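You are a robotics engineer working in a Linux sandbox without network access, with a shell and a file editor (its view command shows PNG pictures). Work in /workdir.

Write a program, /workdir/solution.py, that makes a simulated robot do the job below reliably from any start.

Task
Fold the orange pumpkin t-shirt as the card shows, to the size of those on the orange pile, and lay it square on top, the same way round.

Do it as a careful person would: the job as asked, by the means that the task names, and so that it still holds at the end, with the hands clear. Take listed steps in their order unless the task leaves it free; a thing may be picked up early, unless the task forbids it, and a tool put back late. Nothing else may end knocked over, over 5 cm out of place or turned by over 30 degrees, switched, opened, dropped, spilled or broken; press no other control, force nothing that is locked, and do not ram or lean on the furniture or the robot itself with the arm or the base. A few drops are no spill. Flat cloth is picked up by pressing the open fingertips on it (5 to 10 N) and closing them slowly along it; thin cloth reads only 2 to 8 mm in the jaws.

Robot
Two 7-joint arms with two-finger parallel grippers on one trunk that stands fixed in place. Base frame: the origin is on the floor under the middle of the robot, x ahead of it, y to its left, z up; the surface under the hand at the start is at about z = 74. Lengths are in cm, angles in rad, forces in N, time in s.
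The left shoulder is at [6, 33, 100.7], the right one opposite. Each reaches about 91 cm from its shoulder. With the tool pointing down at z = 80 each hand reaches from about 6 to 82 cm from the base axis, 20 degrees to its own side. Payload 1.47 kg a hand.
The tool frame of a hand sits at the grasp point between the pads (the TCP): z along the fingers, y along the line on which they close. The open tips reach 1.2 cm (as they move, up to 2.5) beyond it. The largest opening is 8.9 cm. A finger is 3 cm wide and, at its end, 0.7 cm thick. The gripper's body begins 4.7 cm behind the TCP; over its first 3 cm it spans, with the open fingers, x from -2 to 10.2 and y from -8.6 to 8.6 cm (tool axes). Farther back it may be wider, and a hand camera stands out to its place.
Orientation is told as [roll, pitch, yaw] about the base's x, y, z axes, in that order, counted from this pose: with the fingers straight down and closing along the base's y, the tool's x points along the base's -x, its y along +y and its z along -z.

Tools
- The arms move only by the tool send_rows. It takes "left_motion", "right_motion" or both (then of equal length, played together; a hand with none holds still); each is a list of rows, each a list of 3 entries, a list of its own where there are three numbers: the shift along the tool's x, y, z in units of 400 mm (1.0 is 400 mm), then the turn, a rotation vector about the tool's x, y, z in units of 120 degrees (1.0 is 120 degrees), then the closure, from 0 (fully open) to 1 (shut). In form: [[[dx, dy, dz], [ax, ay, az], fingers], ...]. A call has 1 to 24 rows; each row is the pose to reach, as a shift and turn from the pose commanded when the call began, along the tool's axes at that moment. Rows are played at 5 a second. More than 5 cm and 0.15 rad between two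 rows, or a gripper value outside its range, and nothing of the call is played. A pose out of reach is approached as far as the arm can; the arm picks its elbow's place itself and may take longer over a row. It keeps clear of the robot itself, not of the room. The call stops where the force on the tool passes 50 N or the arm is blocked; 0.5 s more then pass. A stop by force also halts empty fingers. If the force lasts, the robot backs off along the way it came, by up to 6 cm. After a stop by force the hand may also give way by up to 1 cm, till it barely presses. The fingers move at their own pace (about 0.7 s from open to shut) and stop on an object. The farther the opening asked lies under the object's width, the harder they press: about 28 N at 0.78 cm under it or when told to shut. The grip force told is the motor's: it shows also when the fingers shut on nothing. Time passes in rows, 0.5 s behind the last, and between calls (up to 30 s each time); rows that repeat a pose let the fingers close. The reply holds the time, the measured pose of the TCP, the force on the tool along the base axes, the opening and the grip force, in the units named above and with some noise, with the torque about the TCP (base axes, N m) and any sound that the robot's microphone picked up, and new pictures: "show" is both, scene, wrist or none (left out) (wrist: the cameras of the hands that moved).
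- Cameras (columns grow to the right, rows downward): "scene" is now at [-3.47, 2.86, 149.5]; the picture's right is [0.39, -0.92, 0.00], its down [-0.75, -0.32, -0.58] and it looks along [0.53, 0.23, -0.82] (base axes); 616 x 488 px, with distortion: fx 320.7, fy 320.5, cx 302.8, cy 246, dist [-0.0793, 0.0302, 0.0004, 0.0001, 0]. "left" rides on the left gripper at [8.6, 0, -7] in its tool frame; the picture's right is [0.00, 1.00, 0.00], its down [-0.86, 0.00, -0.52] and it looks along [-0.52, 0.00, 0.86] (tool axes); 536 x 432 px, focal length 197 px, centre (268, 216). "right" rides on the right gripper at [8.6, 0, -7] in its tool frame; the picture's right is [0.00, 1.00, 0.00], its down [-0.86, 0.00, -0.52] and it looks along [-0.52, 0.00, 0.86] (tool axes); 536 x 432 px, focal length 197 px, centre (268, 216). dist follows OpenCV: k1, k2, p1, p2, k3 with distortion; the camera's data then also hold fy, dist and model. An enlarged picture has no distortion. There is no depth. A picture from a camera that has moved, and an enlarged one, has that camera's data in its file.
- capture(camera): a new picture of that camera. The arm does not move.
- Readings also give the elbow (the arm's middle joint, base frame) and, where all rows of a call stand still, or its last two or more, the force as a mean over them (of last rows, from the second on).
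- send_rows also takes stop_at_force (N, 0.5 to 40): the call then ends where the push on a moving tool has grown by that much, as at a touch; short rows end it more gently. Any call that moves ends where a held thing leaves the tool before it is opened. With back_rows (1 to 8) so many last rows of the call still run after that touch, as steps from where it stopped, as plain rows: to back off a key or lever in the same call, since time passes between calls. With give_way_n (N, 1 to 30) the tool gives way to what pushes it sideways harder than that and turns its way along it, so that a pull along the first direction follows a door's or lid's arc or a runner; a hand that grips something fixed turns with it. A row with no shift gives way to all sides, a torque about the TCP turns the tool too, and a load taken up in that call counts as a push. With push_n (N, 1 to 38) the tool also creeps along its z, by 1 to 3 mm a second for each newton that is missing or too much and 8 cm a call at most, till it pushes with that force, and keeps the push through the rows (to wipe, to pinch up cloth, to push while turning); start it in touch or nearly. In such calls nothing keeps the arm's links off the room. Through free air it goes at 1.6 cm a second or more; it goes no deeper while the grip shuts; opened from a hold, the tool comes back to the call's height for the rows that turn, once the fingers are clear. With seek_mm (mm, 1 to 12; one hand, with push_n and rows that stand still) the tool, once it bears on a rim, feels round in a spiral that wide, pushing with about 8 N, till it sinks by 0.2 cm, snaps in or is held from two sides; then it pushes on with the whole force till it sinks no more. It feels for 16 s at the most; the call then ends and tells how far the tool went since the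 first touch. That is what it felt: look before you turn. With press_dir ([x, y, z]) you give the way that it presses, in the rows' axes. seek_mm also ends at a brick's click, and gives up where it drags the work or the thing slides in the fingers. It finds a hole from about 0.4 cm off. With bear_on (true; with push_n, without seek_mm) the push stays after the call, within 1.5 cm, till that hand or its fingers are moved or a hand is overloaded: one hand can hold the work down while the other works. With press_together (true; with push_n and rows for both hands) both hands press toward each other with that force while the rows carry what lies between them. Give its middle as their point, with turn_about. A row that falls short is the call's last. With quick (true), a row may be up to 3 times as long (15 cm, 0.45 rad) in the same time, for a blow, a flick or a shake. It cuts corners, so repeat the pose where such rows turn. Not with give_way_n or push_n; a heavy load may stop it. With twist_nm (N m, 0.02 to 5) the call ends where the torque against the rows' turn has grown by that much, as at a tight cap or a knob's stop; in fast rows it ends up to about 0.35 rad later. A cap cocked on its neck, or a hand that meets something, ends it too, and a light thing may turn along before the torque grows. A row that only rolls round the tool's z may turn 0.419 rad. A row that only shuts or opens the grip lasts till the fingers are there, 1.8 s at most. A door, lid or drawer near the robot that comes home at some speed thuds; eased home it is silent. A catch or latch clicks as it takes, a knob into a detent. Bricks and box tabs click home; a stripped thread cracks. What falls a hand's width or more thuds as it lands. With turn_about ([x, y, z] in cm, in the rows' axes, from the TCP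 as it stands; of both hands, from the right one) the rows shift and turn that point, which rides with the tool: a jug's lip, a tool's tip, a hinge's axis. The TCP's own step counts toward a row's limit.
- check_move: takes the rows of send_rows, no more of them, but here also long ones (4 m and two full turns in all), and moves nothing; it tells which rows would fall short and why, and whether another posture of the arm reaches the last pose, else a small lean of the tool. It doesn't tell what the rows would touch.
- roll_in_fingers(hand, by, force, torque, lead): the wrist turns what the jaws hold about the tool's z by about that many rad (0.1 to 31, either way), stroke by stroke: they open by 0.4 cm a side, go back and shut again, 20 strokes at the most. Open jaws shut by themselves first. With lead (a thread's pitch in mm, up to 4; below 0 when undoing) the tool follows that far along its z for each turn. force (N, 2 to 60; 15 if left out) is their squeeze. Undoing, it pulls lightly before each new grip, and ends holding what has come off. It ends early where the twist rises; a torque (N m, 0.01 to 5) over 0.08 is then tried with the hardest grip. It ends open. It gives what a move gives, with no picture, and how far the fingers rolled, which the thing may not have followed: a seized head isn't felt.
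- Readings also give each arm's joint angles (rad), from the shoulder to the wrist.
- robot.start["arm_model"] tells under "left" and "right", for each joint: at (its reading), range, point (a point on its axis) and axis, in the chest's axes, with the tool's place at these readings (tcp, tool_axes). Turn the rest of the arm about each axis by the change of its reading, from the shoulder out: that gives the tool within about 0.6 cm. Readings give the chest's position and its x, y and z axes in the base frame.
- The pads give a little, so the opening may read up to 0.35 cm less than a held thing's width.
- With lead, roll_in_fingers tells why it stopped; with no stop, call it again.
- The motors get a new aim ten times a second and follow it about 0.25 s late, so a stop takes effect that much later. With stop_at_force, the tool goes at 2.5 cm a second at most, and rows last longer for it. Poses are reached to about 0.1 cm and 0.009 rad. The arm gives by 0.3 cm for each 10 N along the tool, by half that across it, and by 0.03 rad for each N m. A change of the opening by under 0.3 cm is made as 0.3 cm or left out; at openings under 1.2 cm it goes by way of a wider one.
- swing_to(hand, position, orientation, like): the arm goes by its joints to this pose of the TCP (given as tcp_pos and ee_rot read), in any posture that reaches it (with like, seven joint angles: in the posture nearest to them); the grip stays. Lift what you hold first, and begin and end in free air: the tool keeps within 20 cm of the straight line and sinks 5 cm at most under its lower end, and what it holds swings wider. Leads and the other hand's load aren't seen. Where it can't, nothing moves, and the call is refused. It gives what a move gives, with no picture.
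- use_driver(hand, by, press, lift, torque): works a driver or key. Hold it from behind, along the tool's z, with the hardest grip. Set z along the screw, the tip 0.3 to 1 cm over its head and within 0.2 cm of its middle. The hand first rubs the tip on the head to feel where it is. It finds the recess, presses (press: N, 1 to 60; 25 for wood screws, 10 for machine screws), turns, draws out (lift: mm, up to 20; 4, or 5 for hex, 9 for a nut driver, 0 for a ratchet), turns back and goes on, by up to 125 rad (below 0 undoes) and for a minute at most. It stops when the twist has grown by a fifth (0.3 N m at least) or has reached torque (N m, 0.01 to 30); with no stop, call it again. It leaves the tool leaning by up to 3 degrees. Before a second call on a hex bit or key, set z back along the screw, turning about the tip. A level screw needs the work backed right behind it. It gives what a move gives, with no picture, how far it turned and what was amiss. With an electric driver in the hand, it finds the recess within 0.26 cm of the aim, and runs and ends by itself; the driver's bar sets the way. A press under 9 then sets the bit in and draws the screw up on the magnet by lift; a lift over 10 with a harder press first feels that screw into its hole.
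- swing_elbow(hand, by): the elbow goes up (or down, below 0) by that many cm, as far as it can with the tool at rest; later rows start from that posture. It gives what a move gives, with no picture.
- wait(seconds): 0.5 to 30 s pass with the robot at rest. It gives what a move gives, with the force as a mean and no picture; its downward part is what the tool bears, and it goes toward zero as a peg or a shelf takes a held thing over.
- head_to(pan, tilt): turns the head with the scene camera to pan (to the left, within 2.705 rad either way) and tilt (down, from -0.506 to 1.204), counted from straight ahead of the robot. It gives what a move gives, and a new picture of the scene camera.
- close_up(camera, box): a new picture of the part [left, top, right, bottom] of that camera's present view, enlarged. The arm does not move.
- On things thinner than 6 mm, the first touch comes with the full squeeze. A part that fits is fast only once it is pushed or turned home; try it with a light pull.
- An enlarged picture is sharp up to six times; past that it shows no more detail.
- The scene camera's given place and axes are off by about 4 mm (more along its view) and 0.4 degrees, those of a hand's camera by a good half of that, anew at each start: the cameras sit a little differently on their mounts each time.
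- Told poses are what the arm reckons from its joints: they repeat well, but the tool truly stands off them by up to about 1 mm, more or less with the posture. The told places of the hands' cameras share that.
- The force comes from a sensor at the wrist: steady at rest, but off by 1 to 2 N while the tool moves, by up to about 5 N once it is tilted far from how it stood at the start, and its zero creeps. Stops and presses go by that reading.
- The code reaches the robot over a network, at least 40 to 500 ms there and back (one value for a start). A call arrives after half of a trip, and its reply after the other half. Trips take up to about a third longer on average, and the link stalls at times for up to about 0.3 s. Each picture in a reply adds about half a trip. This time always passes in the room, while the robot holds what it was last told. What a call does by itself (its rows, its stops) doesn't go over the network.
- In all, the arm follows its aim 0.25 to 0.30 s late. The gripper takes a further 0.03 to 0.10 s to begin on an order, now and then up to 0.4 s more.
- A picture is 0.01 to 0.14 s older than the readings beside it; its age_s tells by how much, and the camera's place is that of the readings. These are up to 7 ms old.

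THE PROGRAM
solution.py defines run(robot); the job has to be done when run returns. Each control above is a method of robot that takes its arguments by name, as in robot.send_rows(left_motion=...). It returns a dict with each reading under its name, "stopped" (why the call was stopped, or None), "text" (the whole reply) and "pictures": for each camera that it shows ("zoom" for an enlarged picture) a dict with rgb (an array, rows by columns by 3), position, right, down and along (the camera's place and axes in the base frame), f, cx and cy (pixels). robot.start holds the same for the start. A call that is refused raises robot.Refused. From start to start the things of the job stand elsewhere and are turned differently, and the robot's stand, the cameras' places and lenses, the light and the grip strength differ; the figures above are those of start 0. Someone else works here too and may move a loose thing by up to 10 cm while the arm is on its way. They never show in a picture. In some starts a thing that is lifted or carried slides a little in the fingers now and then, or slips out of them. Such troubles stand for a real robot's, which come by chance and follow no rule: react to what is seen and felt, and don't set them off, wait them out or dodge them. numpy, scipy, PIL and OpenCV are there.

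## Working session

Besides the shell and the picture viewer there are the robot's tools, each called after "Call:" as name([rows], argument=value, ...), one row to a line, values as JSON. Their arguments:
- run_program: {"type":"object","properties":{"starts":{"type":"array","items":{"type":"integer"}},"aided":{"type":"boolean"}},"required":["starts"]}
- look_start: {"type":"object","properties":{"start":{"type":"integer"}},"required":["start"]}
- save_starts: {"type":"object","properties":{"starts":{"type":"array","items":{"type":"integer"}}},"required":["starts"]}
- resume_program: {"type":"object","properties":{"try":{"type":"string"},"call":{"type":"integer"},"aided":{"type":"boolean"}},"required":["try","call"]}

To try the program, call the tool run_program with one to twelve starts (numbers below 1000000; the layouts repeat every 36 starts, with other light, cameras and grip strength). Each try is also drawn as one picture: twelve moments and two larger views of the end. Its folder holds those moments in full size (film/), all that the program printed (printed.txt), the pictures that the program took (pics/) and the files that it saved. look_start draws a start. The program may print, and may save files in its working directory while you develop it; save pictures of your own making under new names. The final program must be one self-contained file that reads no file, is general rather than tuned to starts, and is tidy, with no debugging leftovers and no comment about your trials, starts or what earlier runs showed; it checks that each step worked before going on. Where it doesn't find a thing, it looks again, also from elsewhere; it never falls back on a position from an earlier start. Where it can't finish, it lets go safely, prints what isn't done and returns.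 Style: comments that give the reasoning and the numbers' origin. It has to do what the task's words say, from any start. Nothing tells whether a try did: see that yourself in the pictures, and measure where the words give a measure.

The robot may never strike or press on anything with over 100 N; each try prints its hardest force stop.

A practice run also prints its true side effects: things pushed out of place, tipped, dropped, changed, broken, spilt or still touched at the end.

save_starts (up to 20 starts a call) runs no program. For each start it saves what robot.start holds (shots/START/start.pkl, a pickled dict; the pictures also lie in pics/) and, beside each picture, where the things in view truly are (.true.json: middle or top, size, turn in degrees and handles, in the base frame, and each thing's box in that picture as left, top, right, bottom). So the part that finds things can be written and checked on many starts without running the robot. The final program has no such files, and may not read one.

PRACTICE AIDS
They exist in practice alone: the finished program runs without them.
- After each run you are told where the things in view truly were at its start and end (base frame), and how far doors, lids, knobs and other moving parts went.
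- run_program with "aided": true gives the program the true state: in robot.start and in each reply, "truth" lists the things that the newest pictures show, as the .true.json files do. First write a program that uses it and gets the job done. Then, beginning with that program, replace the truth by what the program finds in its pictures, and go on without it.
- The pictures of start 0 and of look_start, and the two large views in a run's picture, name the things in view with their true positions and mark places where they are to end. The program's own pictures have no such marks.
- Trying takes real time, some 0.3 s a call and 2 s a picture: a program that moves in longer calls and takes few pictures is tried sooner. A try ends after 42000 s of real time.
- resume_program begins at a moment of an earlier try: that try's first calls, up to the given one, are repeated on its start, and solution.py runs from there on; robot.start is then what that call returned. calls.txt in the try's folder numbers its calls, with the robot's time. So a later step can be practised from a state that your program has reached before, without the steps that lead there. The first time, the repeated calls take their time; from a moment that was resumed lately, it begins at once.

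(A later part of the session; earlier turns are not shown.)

```bash
cd /workdir && ls && wc -l src/*.py && cat src/a_head.py src/b_arms.py
```

```text
__pycache__
dev
pics
runs
shots
solution.py
src
start0
   42 src/a_head.py
  245 src/b_arms.py
  161 src/c_eyes.py
  477 src/d_job.py
   18 src/e_run.py
  943 total
"""Fold the pumpkin t-shirt as its card shows and lay it square on the pile.

Places on the table are complex numbers x + iy (cm, base frame), so that multiplying by a
unit number turns them. Places on the shirt are u + iv: u runs from the middle of the hem to
the collar and v to the left of that, seen from above. Heights count from the table top.
"""
from collections import namedtuple
from contextlib import suppress

import cv2
import numpy as np
from scipy.spatial import cKDTree
from scipy.spatial.transform import Rotation

DEG = np.pi / 180
TABLE = 74.0
OPEN = 8.9
HANDS = ("left", "right")
SIDE = {"left": 1, "right": -1}
SHOULDER = {"left": np.array([6, 33, 100.7]), "right": np.array([6, -33, 100.7])}
TOOL_DOWN = np.diag([-1.0, 1.0, -1.0])  # the tool's axes where ee_rot reads zero
# Travelling heights. A swing may sink by 5 cm and still passes over the stack; the left hand keeps
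# higher, as its forearm at times lies over the right one's wrist.
CLEAR = {"left": 19.0, "right": 13.5}


class Failed(Exception):
    """A step did not work out."""


def unit(z):
    return z / abs(z)


def turn(angle):
    return np.exp(1j * angle)


def xy(z):
    return np.stack([np.real(z), np.imag(z)], -1)


# ---------------------------------------------------------------------------- the arms

class Pose(namedtuple("Pose", "at z yaw lean gap", defaults=(0j, OPEN))):
    """A hand: place and height of its fingertips, the bearing of its camera (not wrapped, as
    the wrist cannot spin on), where the fingers point (direction times angle), and the opening."""

    def frame(self):
        """The TCP and the tool's axes."""
        axes = (lean_turn(self.lean) * Rotation.from_euler("z", self.yaw - np.pi)).as_matrix() @ TOOL_DOWN
        tip = np.array([self.at.real, self.at.imag, TABLE + self.z])
        return tip - tip_length(self.gap) * axes[:, 2], axes

    def moved(self, by=0j, up=0.0, **changes):
        return self._replace(at=self.at + by, z=self.z + up)._replace(**changes)

    def high(self, hand):
        return self._replace(z=max(self.z, CLEAR[hand]))

    def distance(self, other):
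        return np.hypot(abs(other.at - self.at), other.z - self.z)

    def toward(self, other, part):
        return Pose(*(a + part * (b - a) for a, b in zip(self, other)))


PARKED = Pose(35 - 27j, 20, 60 * DEG)  # the right hand, out of the left one's way
# In the tool's axes, with their radii: the fingers' links, the camera, the body up to the wrist.
HAND_BALLS = np.array([[0, 6, -5, 2.6], [0, -6, -5, 2.6], [7.5, 0, -8, 3.3],
                       [0, 0, -10, 5], [0, 0, -17, 4.5], [0, 0, -24, 4.5]])


def lean_turn(lean):
    return Rotation.from_rotvec([lean.imag, -lean.real, 0])


def tip_length(gap):
    """How far the tips reach beyond the TCP; the fingers swing on links (measured by touch)."""
    return np.interp(gap, [0, 2, 4, 6, OPEN], [2.5, 2.56, 2.43, 2.14, 1.24])


def outward(hand, at):
    return unit(at - complex(*SHOULDER[hand][:2]))


def strain(hand, pose):
    """1 where a pose lies too far for the arm, -1 where it lies too near, else 0."""
    tcp, axes = pose.frame()
    # By the arm model, the wrist lies 24.7 cm behind the TCP and 7.6 cm aside, and from 13.4 to
    # 64.9 cm from the shoulder. With the wrist far ahead, hand and forearm come into one line,
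    # and there the arm's joints flip.
    x, y, ahead = axes.T @ (tcp - SHOULDER[hand]) - [0, 0, 24.7]
    span = np.hypot(np.hypot(x, y) - 7.6, ahead)
    return 1 if span > 63 else -1 if span < 16 or ahead > span ** 2 / 100 else 0


def in_reach(hand, pose, way=None):
    """The pose with its fingers leant outward (or that way) or back, as little as reaching it takes."""
    way = strain(hand, pose) * (way or outward(hand, pose.at))
    for angle in np.arange(0, 60 * DEG, DEG):
        leant = pose._replace(lean=pose.lean + angle * way)
        if not strain(hand, leant):
            return leant
    raise Failed(f"the {hand} hand cannot reach ({pose.at.real:.0f}, {pose.at.imag:.0f})")


def limbs(hand, pose):
    """Centres and radii of balls that fill the hand and, with the elbow upright, the forearm."""
    tcp, axes = pose.frame()
    x, y, _ = axes.T @ (SHOULDER[hand] - tcp)
    wrist = tcp + axes @ [*xy(7.6 * unit(complex(x, y))), -24.7]
    back = SHOULDER[hand] - wrist
    span = np.linalg.norm(back)
    # The elbow lies 29.8 cm from the shoulder and 35.1 cm from the wrist; the forearm runs over it.
    slope = (np.arcsin(back[2] / span) + 13 * DEG
             + np.arccos(min(1.0, (span ** 2 + 35.1 ** 2 - 29.8 ** 2) / (2 * 35.1 * span))))
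    forearm = 34 * np.array([*xy(unit(complex(*back[:2])) * np.cos(slope)), np.sin(slope)])
    return (np.vstack([tcp + HAND_BALLS[:, :3] @ axes.T, np.linspace(wrist, wrist + forearm, 8)]),
            np.append(HAND_BALLS[:, 3], [4.5] * 8))


def room_between(poses):
    """The least distance between the two arms."""
    (left, left_radii), (right, right_radii) = (limbs(hand, poses[hand]) for hand in HANDS)
    return (np.linalg.norm(left[:, None] - right, axis=2) - left_radii[:, None] - right_radii).min()


def look_pose(at, yaw, height):
    """The camera at that height over a place; leant so that the fingers hide little round it."""
    pose = Pose(at, height, yaw, 12 * DEG * turn(yaw))
    tcp, axes = pose.frame()
    camera = tcp + axes @ [8.6, 0, -7]
    return pose.moved(at - complex(*camera[:2]), TABLE + height - camera[2])


def closing_along(way, about):
    """The yaw nearest to about at which the fingers close along that way."""
    return about + (np.angle(way) - about) % np.pi - np.pi / 2


class Arms:
    """Moves the hands through Poses. Rows count from the commanded pose, so that is kept here."""

    def __init__(self, robot):
        self.robot = robot
        self.reading = robot.wait(seconds=0.5)
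        self.pose = {hand: self.measured(hand) for hand in HANDS}

    def order(self, control, **arguments):
        try:
            self.reading = control(**arguments)
        except self.robot.Refused as refusal:
            raise Failed(str(refusal)) from refusal

    def measured(self, hand):
        rot = Rotation.from_euler("xyz", self.reading[hand + "_ee_rot"])
        fingers = rot.apply([0, 0, -1])
        gap = self.reading[hand + "_finger_gap"]
        tip = self.reading[hand + "_tcp_pos"] + tip_length(gap) * fingers
        at = complex(*tip[:2])
        lean = turn(np.arctan2(fingers[1], fingers[0])) * np.arccos(min(1.0, -fingers[2]))
        yaw = (lean_turn(lean).inv() * rot).as_rotvec()[2] + np.pi
        # The last joint tells which way round the wrist is wound.
        wound = np.angle(outward(hand, at)) + SIDE[hand] * self.reading[hand + "_joint angles"][6]
        return Pose(at, tip[2] - TABLE, wound + np.angle(turn(yaw - wound)), lean, gap)

    def move(self, ways, speed=20.0, rows=1, push=None):
        """Take each hand through its Pose or list of Poses, in step, at speed (cm/s) and in at
        least so many rows a leg. With push (N) the hands bear down with that force meanwhile."""
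        ways = {hand: [self.pose[hand]] + [in_reach(hand, p) for p in ([way] if isinstance(way, Pose) else way)]
                for hand, way in ways.items()}
        steps = []
        for leg in range(1, len(next(iter(ways.values())))):
            count = rows
            for a, b in (way[leg - 1:leg + 1] for way in ways.values()):
                length = max(a.distance(b), np.linalg.norm(b.frame()[0] - a.frame()[0]))
                angle = np.hypot(b.yaw - a.yaw, abs(b.lean - a.lean))
                # Five rows a second; a row may turn 0.15 rad.
                count = max(count, int(np.ceil(max(5 * length / speed, angle / 0.125))))
            steps += [{hand: way[leg - 1].toward(way[leg], (i + 1) / count) for hand, way in ways.items()}
                      for i in range(count)]
        # With both arms under way, the robot does not keep them apart by itself.
        if min(room_between({**self.pose, **step}) for step in steps) < min(0, room_between(self.pose) - 0.3):
            raise Failed("the arms would meet")
        for first in range(0, len(steps), 24):
            self.send(steps[first:first + 24], push)

    def send(self, steps, push):
        call = {"push_n": push} if push else {}
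        for hand in steps[0]:
            origin, axes = self.pose[hand].frame()
            call[hand + "_motion"] = []
            for step in steps:
                tcp, goal = step[hand].frame()
                call[hand + "_motion"].append([
                    (axes.T @ (tcp - origin) / 40).tolist(),
                    (Rotation.from_matrix(axes.T @ goal).as_rotvec() / (120 * DEG)).tolist(),
                    float(np.clip(1 - step[hand].gap / OPEN, 0, 1))])
        self.order(self.robot.send_rows, **call)
        trouble = self.reading["stopped"]
        for hand, goal in steps[-1].items():
            now = self.measured(hand)
            if push:
                # The hand has crept along its fingers, and the arm gives by 0.03 cm for each N.
                fingers = goal.frame()[1][:, 2]
                crept = (now.z - goal.z) / fingers[2] + 0.03 * self.reading[hand + "_force"][2]
                goal = goal.moved(crept * complex(*fingers[:2]), crept * fingers[2])
            if now.distance(goal) > 1.2:
                trouble = trouble or f"the {hand} hand fell short"
            self.pose[hand] = goal
        if trouble:
            for hand in steps[0]:
                self.pose[hand] = self.measured(hand)._replace(gap=self.pose[hand].gap)
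            raise Failed(trouble)

    def settle(self):
        """Let the free hands come to rest and take over where they truly are."""
        self.order(self.robot.wait, seconds=0.5)
        for hand in HANDS:
            now = self.measured(hand)
            self.pose[hand] = self.pose[hand]._replace(at=now.at, z=now.z)

    def swing(self, hand, pose):
        """Go to a pose in free air by the joints, with the elbow up and the forearm not twisted."""
        pose = in_reach(hand, pose)
        tcp, axes = pose.frame()
        bearing = np.angle(outward(hand, pose.at))
        self.order(self.robot.swing_to, hand=hand, position=tcp.tolist(),
                   orientation=Rotation.from_matrix(axes @ TOOL_DOWN).as_euler("xyz").tolist(),
                   like=[bearing, -0.3, 0, 2.2, 0, 1.1, SIDE[hand] * (pose.yaw - bearing)])
        self.pose[hand] = (self.measured(hand) if self.reading["stopped"] else pose)._replace(gap=self.pose[hand].gap)

    def raise_elbow(self, hand):
        """Rows let the elbow wander, till it meets the trunk or the other arm: set it upright."""
        joints = self.reading[hand + "_joint angles"]
        if max(abs(joints[2]), abs(joints[4])) > 1.15 or joints[5] < 0:
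            with suppress(Failed):
                self.swing(hand, self.pose[hand])

    def rise(self):
        """Take the empty hands straight up, clear of everything on the table."""
        low = {hand: pose.high(hand) for hand, pose in self.pose.items() if pose.z < CLEAR[hand] - 1}
        if low:
            self.move(low)

    def fly(self, hand, goal):
        """Take one hand through free air; where its posture stops it, by its joints."""
        self.raise_elbow(hand)
        try:
            self.move({hand: goal})
        except Failed as trouble:
            if "force" in str(trouble):
                raise
            self.swing(hand, goal)
        self.raise_elbow(hand)

    def travel(self, goals):
        """Bring the left hand, or both, to their goals. The right one leaves first and comes last,
        straight sideways, so that the left one has the room to itself."""
        aside = -15j
        self.rise()
        if self.pose["right"].distance(PARKED) > 2:
            if self.pose["right"].at.imag > PARKED.at.imag + 10:
                self.move({"right": self.pose["right"].moved(aside)})
            self.fly("right", PARKED)
        self.fly("left", goals["left"].high("left"))
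        if "right" in goals:
            self.fly("right", goals["right"].high("right").moved(aside))
            self.move({"right": goals["right"]._replace(z=7)}, 12)  # ducks under the left forearm
        if goals["left"].z < CLEAR["left"]:
            self.move(goals)

    def press(self, goals, force):
        """Set the fingertips down from the goals, which lie about 1 cm over the cloth."""
        self.travel(goals)
        for _ in range(6):
            self.move({hand: self.pose[hand] for hand in goals}, rows=5, push=force)
            if all(self.reading[hand + "_force"][2] > 0.6 * force for hand in goals):
                return
        raise Failed("the fingers found nothing to press on")

    def holds(self, hand):
        """Shut on nothing, the jaws read 0; on this cloth 0.1 cm or more."""
        return self.reading[hand + "_finger_gap"] > 0.04
```

```bash
cd /workdir && cat src/c_eyes.py
```

```text
# ---------------------------------------------------------------------------- the pictures

CELL = 0.2  # cm; about what a pixel covers from the heights that the hand looks from
PLAN = np.arange(10, 100, CELL)[:, None] + 1j * np.arange(-35, 105, CELL)


def closed_line(corners):
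    """Points every half centimetre round a polygon."""
    ring = np.append(corners, corners[0])
    run = np.append(0, np.cumsum(abs(np.diff(ring))))
    return np.interp(np.arange(0, run[-1], 0.5), run, ring)


def pattern(left, right):
    """An outline from the corners of its two halves, each given from hem to collar."""
    return closed_line(np.concatenate([left, np.conj(right[::-1])]))


# The spread shirt as measured from above: hem corner, armpit, the sleeve's two corners,
# shoulder, neck.
HEM, CUFF_LOW, CUFF_TOP, NECK = 15.05j, 21.8 + 18.9j, 29.8 + 23.7j, 39.85 + 5.05j
OPEN_HALF = np.array([HEM, 23 + 15.2j, CUFF_LOW, CUFF_TOP, 35.2 + 14.7j, 38.6 + 6.4j, NECK, 38.5 + 2j])
WIDTH, LENGTH = 16.8, 19.6  # folded: the card asks for 16.5 x 19.8 cm
FOLDED_HALF = np.array([0.5j * WIDTH, 37.3 + 0.5j * WIDTH, *OPEN_HALF[-3:]])
SPREAD = pattern(OPEN_HALF, OPEN_HALF)
ONE_SIDE_IN = pattern(FOLDED_HALF, OPEN_HALF)
STRIP = pattern(FOLDED_HALF, FOLDED_HALF)
PACKET_HALF = np.append(0.5j * WIDTH, FOLDED_HALF[1:] - NECK.real + LENGTH) - LENGTH / 2
PACKET = pattern(PACKET_HALF, PACKET_HALF)  # counted from its middle


def area(outline):
    return cv2.contourArea(xy(outline).astype(np.float32))


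def cells(points):
    """Rows and columns of the plan."""
    return np.round(xy(points - PLAN[0, 0]) / CELL).astype(np.int32)


class Shape(namedtuple("Shape", "origin along outline model misfit")):
    """Cloth as found: its frame, its outline in that frame, and how far (cm) that strays from a model."""

    def place(self, point):
        return self.origin + self.along * point

    def middle(self):
        return self.place(self.model.mean())

    def bearing(self):
        """The collar's direction, counted from -90 to 270 degrees: the shirt is turned only in between."""
        return np.angle(self.along / 1j) + np.pi / 2

    def reframed(self, origin, toward):
        """The same cloth in a frame that runs from one of its points toward another."""
        along = unit(toward - origin)
        return self._replace(origin=self.place(origin), along=self.along * along, outline=(self.outline - origin) / along)

    def corner(self, near, way, radius=5.0):
        """The point of the outline round near that lies farthest that way."""
        distance = abs(self.outline - near)
        points = self.outline[distance < distance.min() + radius]
        reach = (points / unit(way)).real
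        return points[reach > reach.max() - 0.15].mean()

    def edge(self, near, way):
        """Where a finger's width (3 cm) going that way through near leaves the cloth."""
        way = unit(way)
        points = (self.outline - near) / way
        points = points[(abs(points.imag) < 1.5) & (abs(points.real) < 6)]
        if not len(points):
            raise Failed("the cloth's edge is not where its shape says")
        return near + way * np.percentile(points.real, 60)


def fit(outline, model, bearings):
    """Lay the model on the outline by closest points, from each of these first bearings."""
    tree = cKDTree(xy(outline))
    shapes = []
    for along in bearings:
        near = outline
        for _ in range(40):
            origin = near.mean() - along * model.mean()
            near = outline[tree.query(xy(origin + along * model))[1]]
            along = unit(np.vdot(model - model.mean(), near - near.mean()))
        own = (outline - origin) / along
        misses = np.append(abs(origin + along * model - near), cKDTree(xy(model)).query(xy(own))[0])
        shapes.append(Shape(origin, along, own, model, np.sqrt(np.mean(misses ** 2))))
    return min(shapes, key=lambda shape: shape.misfit)


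def colour_cast(rgb):
    """In a picture of the whole table, the palest part is its top, which is nearly white."""
    pale = np.min(rgb, axis=2)
    white = np.median(np.asarray(rgb)[pale >= np.percentile(pale, 88)], axis=0)
    return white / white[0]


class View:
    """A hand camera's picture, redrawn as a plan of the level at some height over the table."""

    def __init__(self, picture, height=0.3):
        self.picture = picture
        rays = np.dstack([PLAN.real, PLAN.imag, np.full(PLAN.shape, TABLE + height)]) - picture["position"]
        depth = np.maximum(rays @ picture["along"], 1e-3)
        column, row = ((picture[centre] - 0.5 + picture["f"] * (rays @ picture[axis]) / depth).astype(np.float32)
                       for centre, axis in (("cx", "right"), ("cy", "down")))
        plan = cv2.remap(np.asarray(picture["rgb"], np.float32), column, row, cv2.INTER_LINEAR)
        self.rgb = cv2.GaussianBlur(plan, (0, 0), 0.8) + 1
        red, green, blue = np.moveaxis(self.rgb, 2, 0)
        self.light = self.rgb.max(2)
        self.colourful = 1 - self.rgb.min(2) / self.light
        # Ratios hold in any light: blue to red is 0.25 on the cloth and over 0.8 on the table.
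        self.orange = (blue < 0.52 * red) & (green < 0.7 * red) & (blue < green) & (red > 50)

    def outlines(self, mask, least):
        """The outlines of the mask's patches of at least that area (cm2), the largest first."""
        mask = cv2.morphologyEx(mask.astype(np.uint8), cv2.MORPH_OPEN, np.ones((3, 3), np.uint8))
        rings = cv2.findContours(mask, cv2.RETR_EXTERNAL, cv2.CHAIN_APPROX_NONE)[0]
        return [PLAN[ring[:, 0, 1], ring[:, 0, 0]] for ring in sorted(rings, key=cv2.contourArea, reverse=True)
                if cv2.contourArea(ring) * CELL ** 2 >= least]

    def ink(self, outline):
        """The points of the black print inside an outline."""
        inside = cv2.fillPoly(np.zeros(PLAN.shape, np.uint8), [cells(outline)[:, ::-1].copy()], 1)
        inside = cv2.erode(inside, np.ones((15, 15), np.uint8)) > 0  # rims lie in shadow
        # The print has 0.4 of the cloth's brightness and, unlike a shadow, less colour: 0.6 against 0.8.
        return PLAN[inside & (self.light < 0.62 * np.median(self.light[inside]))
                    & (self.colourful < np.median(self.colourful[inside]) - 0.08)]

    def pictured(self, points):
        """Those of the points that lie well inside the picture."""
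        return points[cv2.erode(self.light, np.ones((9, 9), np.uint8))[tuple(cells(points).T)] > 5]

    def strays(self, outline):
        """How far (cm) the cloth's edge near the camera lies from where an outline has it."""
        near = outline[abs(outline - complex(*self.picture["position"][:2])) < 11]
        near = near[self.light[tuple(cells(near).T)] > 70]  # not behind the black fingers, nor outside the picture
        edges = self.outlines(self.orange, 2)
        if not edges:
            return np.inf
        return np.percentile(cKDTree(xy(np.concatenate(edges))).query(xy(near))[0], 80) if len(near) else 0.0

    def printed(self, outline):
        """Whether the face shows: it covers about 20 cm2."""
        return len(self.ink(outline)) * CELL ** 2 > 6

    def paleness(self, at):
        """The green of each cell against that of the table round a place."""
        green = self.rgb[..., 1]
        table = (self.colourful < 0.3) & (self.light > 60) & (abs(PLAN - at) < 25)
        return green / np.median(green[table])

    def table_edge(self, at):
        """The x at which the pale table top ends, between that place and the robot."""
        beside = abs(PLAN[0].imag - at.imag) < 30
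        share = ((self.colourful < 0.3) & (self.paleness(at) > 0.65))[:, beside].mean(1)
        x = PLAN[:, 0].real
        off = x[(share < 0.2) & (x < at.real - 10)]
        return off.max() if len(off) else None
```

```bash
cd /workdir && sed -n 1,250p src/d_job.py
```

```text
# ---------------------------------------------------------------------------- the job

# Lying nearly across the robot, the shirt has its hem by the right hand and its sleeves by the
# left one, and just fits between the table's edge and the card, which stands 45 cm behind that.
LAID_ALONG = turn(70 * DEG)
HEM_WIDTH = 15.0  # the hem end is folded narrower, so that it stays hidden under the front
SPACING = 6.0  # hands back to back stand this far to either side of the middle
SPLAY = 4 * DEG  # and they lean apart, for the wrists are thicker than the hands
PILE_TOP = 4.0
MOVED = 1.7  # seen from two places, an edge that has not moved agrees to about 1 cm

Grip = namedtuple("Grip", "edge inward yaw bite lean", defaults=(0j,))


def eased(count):
    """Parts of a way, up to 1, that begin and end slowly."""
    part = np.arange(1, count + 1) / count
    return part * part * (3 - 2 * part)


class Job:
    def __init__(self, robot):
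        self.robot = robot
        self.arms = Arms(robot)
        self.cast = None  # of the left camera's colours
        self.error = 0j  # of what it shows, with the hand at yaw 0
        self.edge = None  # x of the table's near edge
        self.limit = None  # y of the nearest thing to the right of the shirt
        self.shirt = None  # its Shape, as last seen
        self.face_up = None
        self.pile = None  # the pile's Shape, as last seen
        self.home = None  # and where it belongs, while it is away from there
        self.laid = False
        self.doubted = None  # an outline that seemed to have moved

    # ------------------------------------------------------------------------ looking

    def picture(self):
        """A picture of the left hand's camera, freed of its colour cast and its error."""
        picture = self.robot.capture(camera="left")["pictures"]["left"]
        if self.cast is None:
            self.cast = colour_cast(picture["rgb"])
        error = [*xy(self.error * turn(self.arms.pose["left"].yaw)), 0]
        return dict(picture, rgb=picture["rgb"] / self.cast, position=np.subtract(picture["position"], error))

    def look(self, at, yaw, height):
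        """A picture from over a place."""
        self.arms.travel({"left": look_pose(at, yaw, height)})
        self.arms.settle()
        return self.picture()

    def cloths(self, view, least):
        """Outlines of orange things on the table; the floor beyond it is nearly orange too."""
        return view.outlines(view.orange & (PLAN.real > self.edge), least)

    def piles(self, view):
        """Folded shirts, face up. Their print lies toward the fold, away from the collar."""
        return [fit(o, PACKET, [unit(o.mean() - view.ink(o).mean())])
                for o in self.cloths(view, 200) if area(o) < 550 and view.printed(o)]

    def survey(self):
        """Find the table's edge, the shirt, the room there is beside it, and the pile."""
        for at in (55 + 30j, 55 + 48j, 48 + 15j):
            view = View(self.look(at, 0, 58))
            self.edge = view.table_edge(at)
            if self.edge is None:
                continue
            shapes = [fit(o, SPREAD, turn(np.arange(8) * 45 * DEG)) for o in self.cloths(view, 700)]
            self.shirt = min(shapes, key=lambda shape: shape.misfit, default=None)
            self.pile = min(self.piles(View(view.picture, PILE_TOP)), key=lambda shape: shape.misfit, default=self.pile)
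            if self.pile is None or self.shirt is None or self.shirt.misfit > 1.5:
                continue
            outline = self.shirt.place(self.shirt.outline)
            beside = (abs(PLAN.real - self.edge - 21) < 19) & (PLAN.imag < outline.imag.min() - 1)
            things = view.outlines(beside & (view.paleness(at) < 0.55), 10)
            self.limit = max([outline.imag.min() - 20] + [thing.imag.max() for thing in things])
            self.face_up = view.printed(outline)
            return
        raise Failed("the spread shirt or its pile is not to be seen")

    def see_shirt(self, middle, along, yaw=70 * DEG):
        """Look at the shirt, which should lie about there, and tell by its outline how far it is folded."""
        for height in (46, 56, 46):
            view = View(self.look(middle, yaw, height), 0.8)
            outlines = [o for o in self.cloths(view, 200)
                        if o.mean().imag > self.limit and (area(o) > 550 or not view.printed(o))]
            if not outlines:
                middle = (middle + complex(self.edge + 20, self.limit + 30)) / 2
                continue
            outline = min(outlines, key=lambda o: abs(o.mean() - middle))
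            shirt = min((fit(outline, model, along * turn(np.array([0, 0.5, 1])))
                         for model in (SPREAD, ONE_SIDE_IN, STRIP, PACKET)), key=lambda shape: shape.misfit)
            if abs(outline.mean() - middle) < 12 and shirt.misfit < 2.5:  # rucks make it up to 1.5
                self.shirt, self.face_up = shirt, view.printed(outline)
                return
            middle = outline.mean()
        raise Failed("the shirt does not lie in any shape of the card")

    def calibrate(self):
        """The camera sits a little off its told place, which shifts all it shows by up to 1 cm.
        That shift turns with the hand, so two looks at the shirt with the hand turned tell it."""
        yaws = np.array([70, -50]) * DEG
        middles = []
        for yaw in yaws:
            self.see_shirt(self.shirt.middle(), self.shirt.along, yaw)
            middles.append(self.shirt.middle())
        error = (np.diff(middles) / np.diff(turn(yaws))).item()
        if abs(error) < 1.2:  # else the shirt has been moved in between
            self.error = error
            self.shirt = self.shirt._replace(origin=self.shirt.origin - error * turn(yaws[-1]))

    def see_pile(self, near):
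        """Look straight down on the pile, so that its sides add nothing to its outline."""
        for height in (40, 40, 56, 40):
            view = View(self.look(near, 0, height), PILE_TOP + 1.5 * self.laid)
            pile = min(self.piles(view), key=lambda shape: abs(shape.origin - near), default=None)
            if pile is None:
                continue
            if abs(pile.origin - near) < 5 and pile.misfit < 1.8:
                return pile
            near = pile.origin
        raise Failed("the pile is not to be seen")

    def see_drift(self, u):
        """How far to the left of where it was seen the strip's middle now lies, at u."""
        shirt = self.shirt
        outlines = self.cloths(View(self.picture(), 1.0), 100)
        now = shirt._replace(outline=(np.concatenate([[], *outlines]) - shirt.origin) / shirt.along)
        return sum(now.edge(u + way * WIDTH / 2, way).imag for way in (1j, -1j)) / 2

    def keep_pile_in_sight(self):
        """If the pile has been moved, place it anew by what shows of it beside the hanging shirt."""
        pile, view = self.pile, View(self.picture(), PILE_TOP)
        if view.strays(pile.place(pile.outline)) < MOVED:
            return
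        for outline in self.cloths(view, 80):
            back = fit(pile.outline, view.pictured(outline), [1 / pile.along])
            moved = pile._replace(origin=-back.origin / back.along, along=1 / back.along)
            if view.printed(outline) and view.strays(moved.place(moved.outline)) < 1:
                self.pile = moved
                return
        raise Failed("the pile does not lie where it was seen")

    # ------------------------------------------------------------------------ handling

    def press_on(self, shape, goals, force, height=0.8):
        """Set the fingers on a thing, and see that nobody has moved it while they were on their way."""
        self.arms.press(goals, force)
        outline = shape.place(shape.outline)
        confirmed = self.doubted is not None and abs(self.doubted.mean() - outline.mean()) < 1
        if not confirmed and View(self.picture(), height).strays(outline) > MOVED:
            self.doubted = outline
            raise Failed("the cloth does not lie where it was seen")

    def pinch(self, grips):
        """Take edges of the cloth: one finger stands on it, bite from its edge, and stays there
        while the other one comes over the table from outside and sweeps the edge up against it."""
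        outside = 0.9  # more than the pictures are off by
        arms = self.arms
        self.press_on(self.shirt, {
            hand: Pose(g.edge + g.inward * (g.bite - outside) / 2, 1.3, g.yaw, g.lean, g.bite + outside)
            for hand, g in grips.items()}, 7)
        arms.move({hand: arms.pose[hand].moved(g.inward * (arms.pose[hand].gap / 2 - 0.2), gap=0)
                   for hand, g in grips.items()}, rows=8, push=7)
        self.check_hold()

    def check_hold(self):
        for hand in HANDS:
            if not self.arms.holds(hand):
                raise Failed(f"the {hand} hand does not hold the shirt")

    def follow(self, stations, speed):
        self.arms.move({hand: [station[hand] for station in stations] for hand in HANDS}, speed)

    def reached(self, stations):
        return int(np.argmin([station["left"].distance(self.arms.pose["left"]) for station in stations]))

    def lift(self, stations, speed, look=lambda: None):
        """Take the pinched cloth up and give what a look from there finds. If a hand loses the
        cloth or the look fails, put it back the way it came."""
        start = {hand: self.arms.pose[hand].moved(up=1.5) for hand in HANDS}
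        try:
            self.follow(stations, speed)
            self.check_hold()
            return look()
        except Failed:
            self.follow(stations[:self.reached(stations)][::-1] + [start], speed)
            raise

    def lay(self, stations, speed):
        """Bring the held cloth down. If a hand loses it now, the other one goes on with it."""
        try:
            self.follow(stations, speed)
        except Failed:
            self.follow(stations[self.reached(stations):], speed)

    def let_go(self, away):
        """Open and draw off over the cloth's edge, which strokes the pinched lip flat."""
        arms = self.arms
        arms.move({hand: arms.pose[hand].moved(0.8 * away[hand], gap=3) for hand in HANDS}, rows=3)
        arms.move({hand: arms.pose[hand].moved(4 * away[hand], 0.5) for hand in HANDS}, 10)

    def set_down(self):
        """After a mishap: lower whatever is still held, and open the hands."""
        arms = self.arms
        shut = {hand: pose for hand, pose in arms.pose.items() if pose.gap == 0}
        if shut:
            with suppress(Failed):
                arms.move({hand: pose._replace(z=min(pose.z, PILE_TOP + 3)) for hand, pose in shut.items()}, 10)
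            arms.move({hand: arms.pose[hand]._replace(gap=4) for hand in shut}, rows=4)

    def slide(self, points, facing, frames):
        """Press both hands lightly on points of the shirt and slide it through (origin, bearing)s.
        The open fingers stand across the shirt, where they hold its flaps down."""
        arms, shirt = self.arms, self.shirt

        def pose(hand, origin, bearing, z):
            return Pose(origin + turn(bearing) * points[hand], z, bearing + facing)

        self.press_on(shirt, {hand: pose(hand, shirt.origin, shirt.bearing(), 1.2) for hand in HANDS}, 4)
        arms.move({hand: [pose(hand, *frame, arms.pose[hand].z) for frame in frames] for hand in HANDS}, 10, push=4)
        origin, bearing = frames[-1]
        self.see_shirt(origin + turn(bearing) * shirt.model.mean(), turn(bearing))

    def pat(self, points):
        """Press the open fingertips on the stack round each point; bends that are pressed stay flat."""
        arms, stack = self.arms, self.pile
        yaw = closing_along(1j * stack.along, 45 * DEG)
        lows = [Pose(stack.place(point), PILE_TOP + 0.9, yaw, 0j, 8) for point in points]  # 0.9: all layers, squeezed
        arms.travel({"left": lows[0].moved(up=4)})
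        for low in lows:
            # The robot may take cloth that stays behind for a lost load and stop, which does no harm here.
            with suppress(Failed):
                # The arm follows late: a pause keeps it from going sideways while it is down.
                above = low.moved(up=4)
                arms.move({"left": [arms.pose["left"]._replace(z=above.z), above, low, low, above]}, 10, rows=2)

    def side_grip(self, near, inward, bite):
        """A grip on the shirt's edge near a point of it, with the camera toward the collar."""
        shirt = self.shirt
        way = shirt.along * unit(inward)
        return Grip(shirt.place(shirt.edge(near, -inward)), way, closing_along(way, shirt.bearing()), bite)

    def end_grips(self, near, bite, scoop=0):
        """Both hands, back to back, on the end of the shirt that lies away from the robot."""
        shirt = self.shirt
        ahead = -shirt.along
        return {hand: Grip(shirt.place(shirt.edge(near - 1j * SPACING * side, -1)), shirt.along,
                           np.angle(ahead) + side * 90 * DEG, bite, -ahead * (scoop + 1j * side * SPLAY))
```

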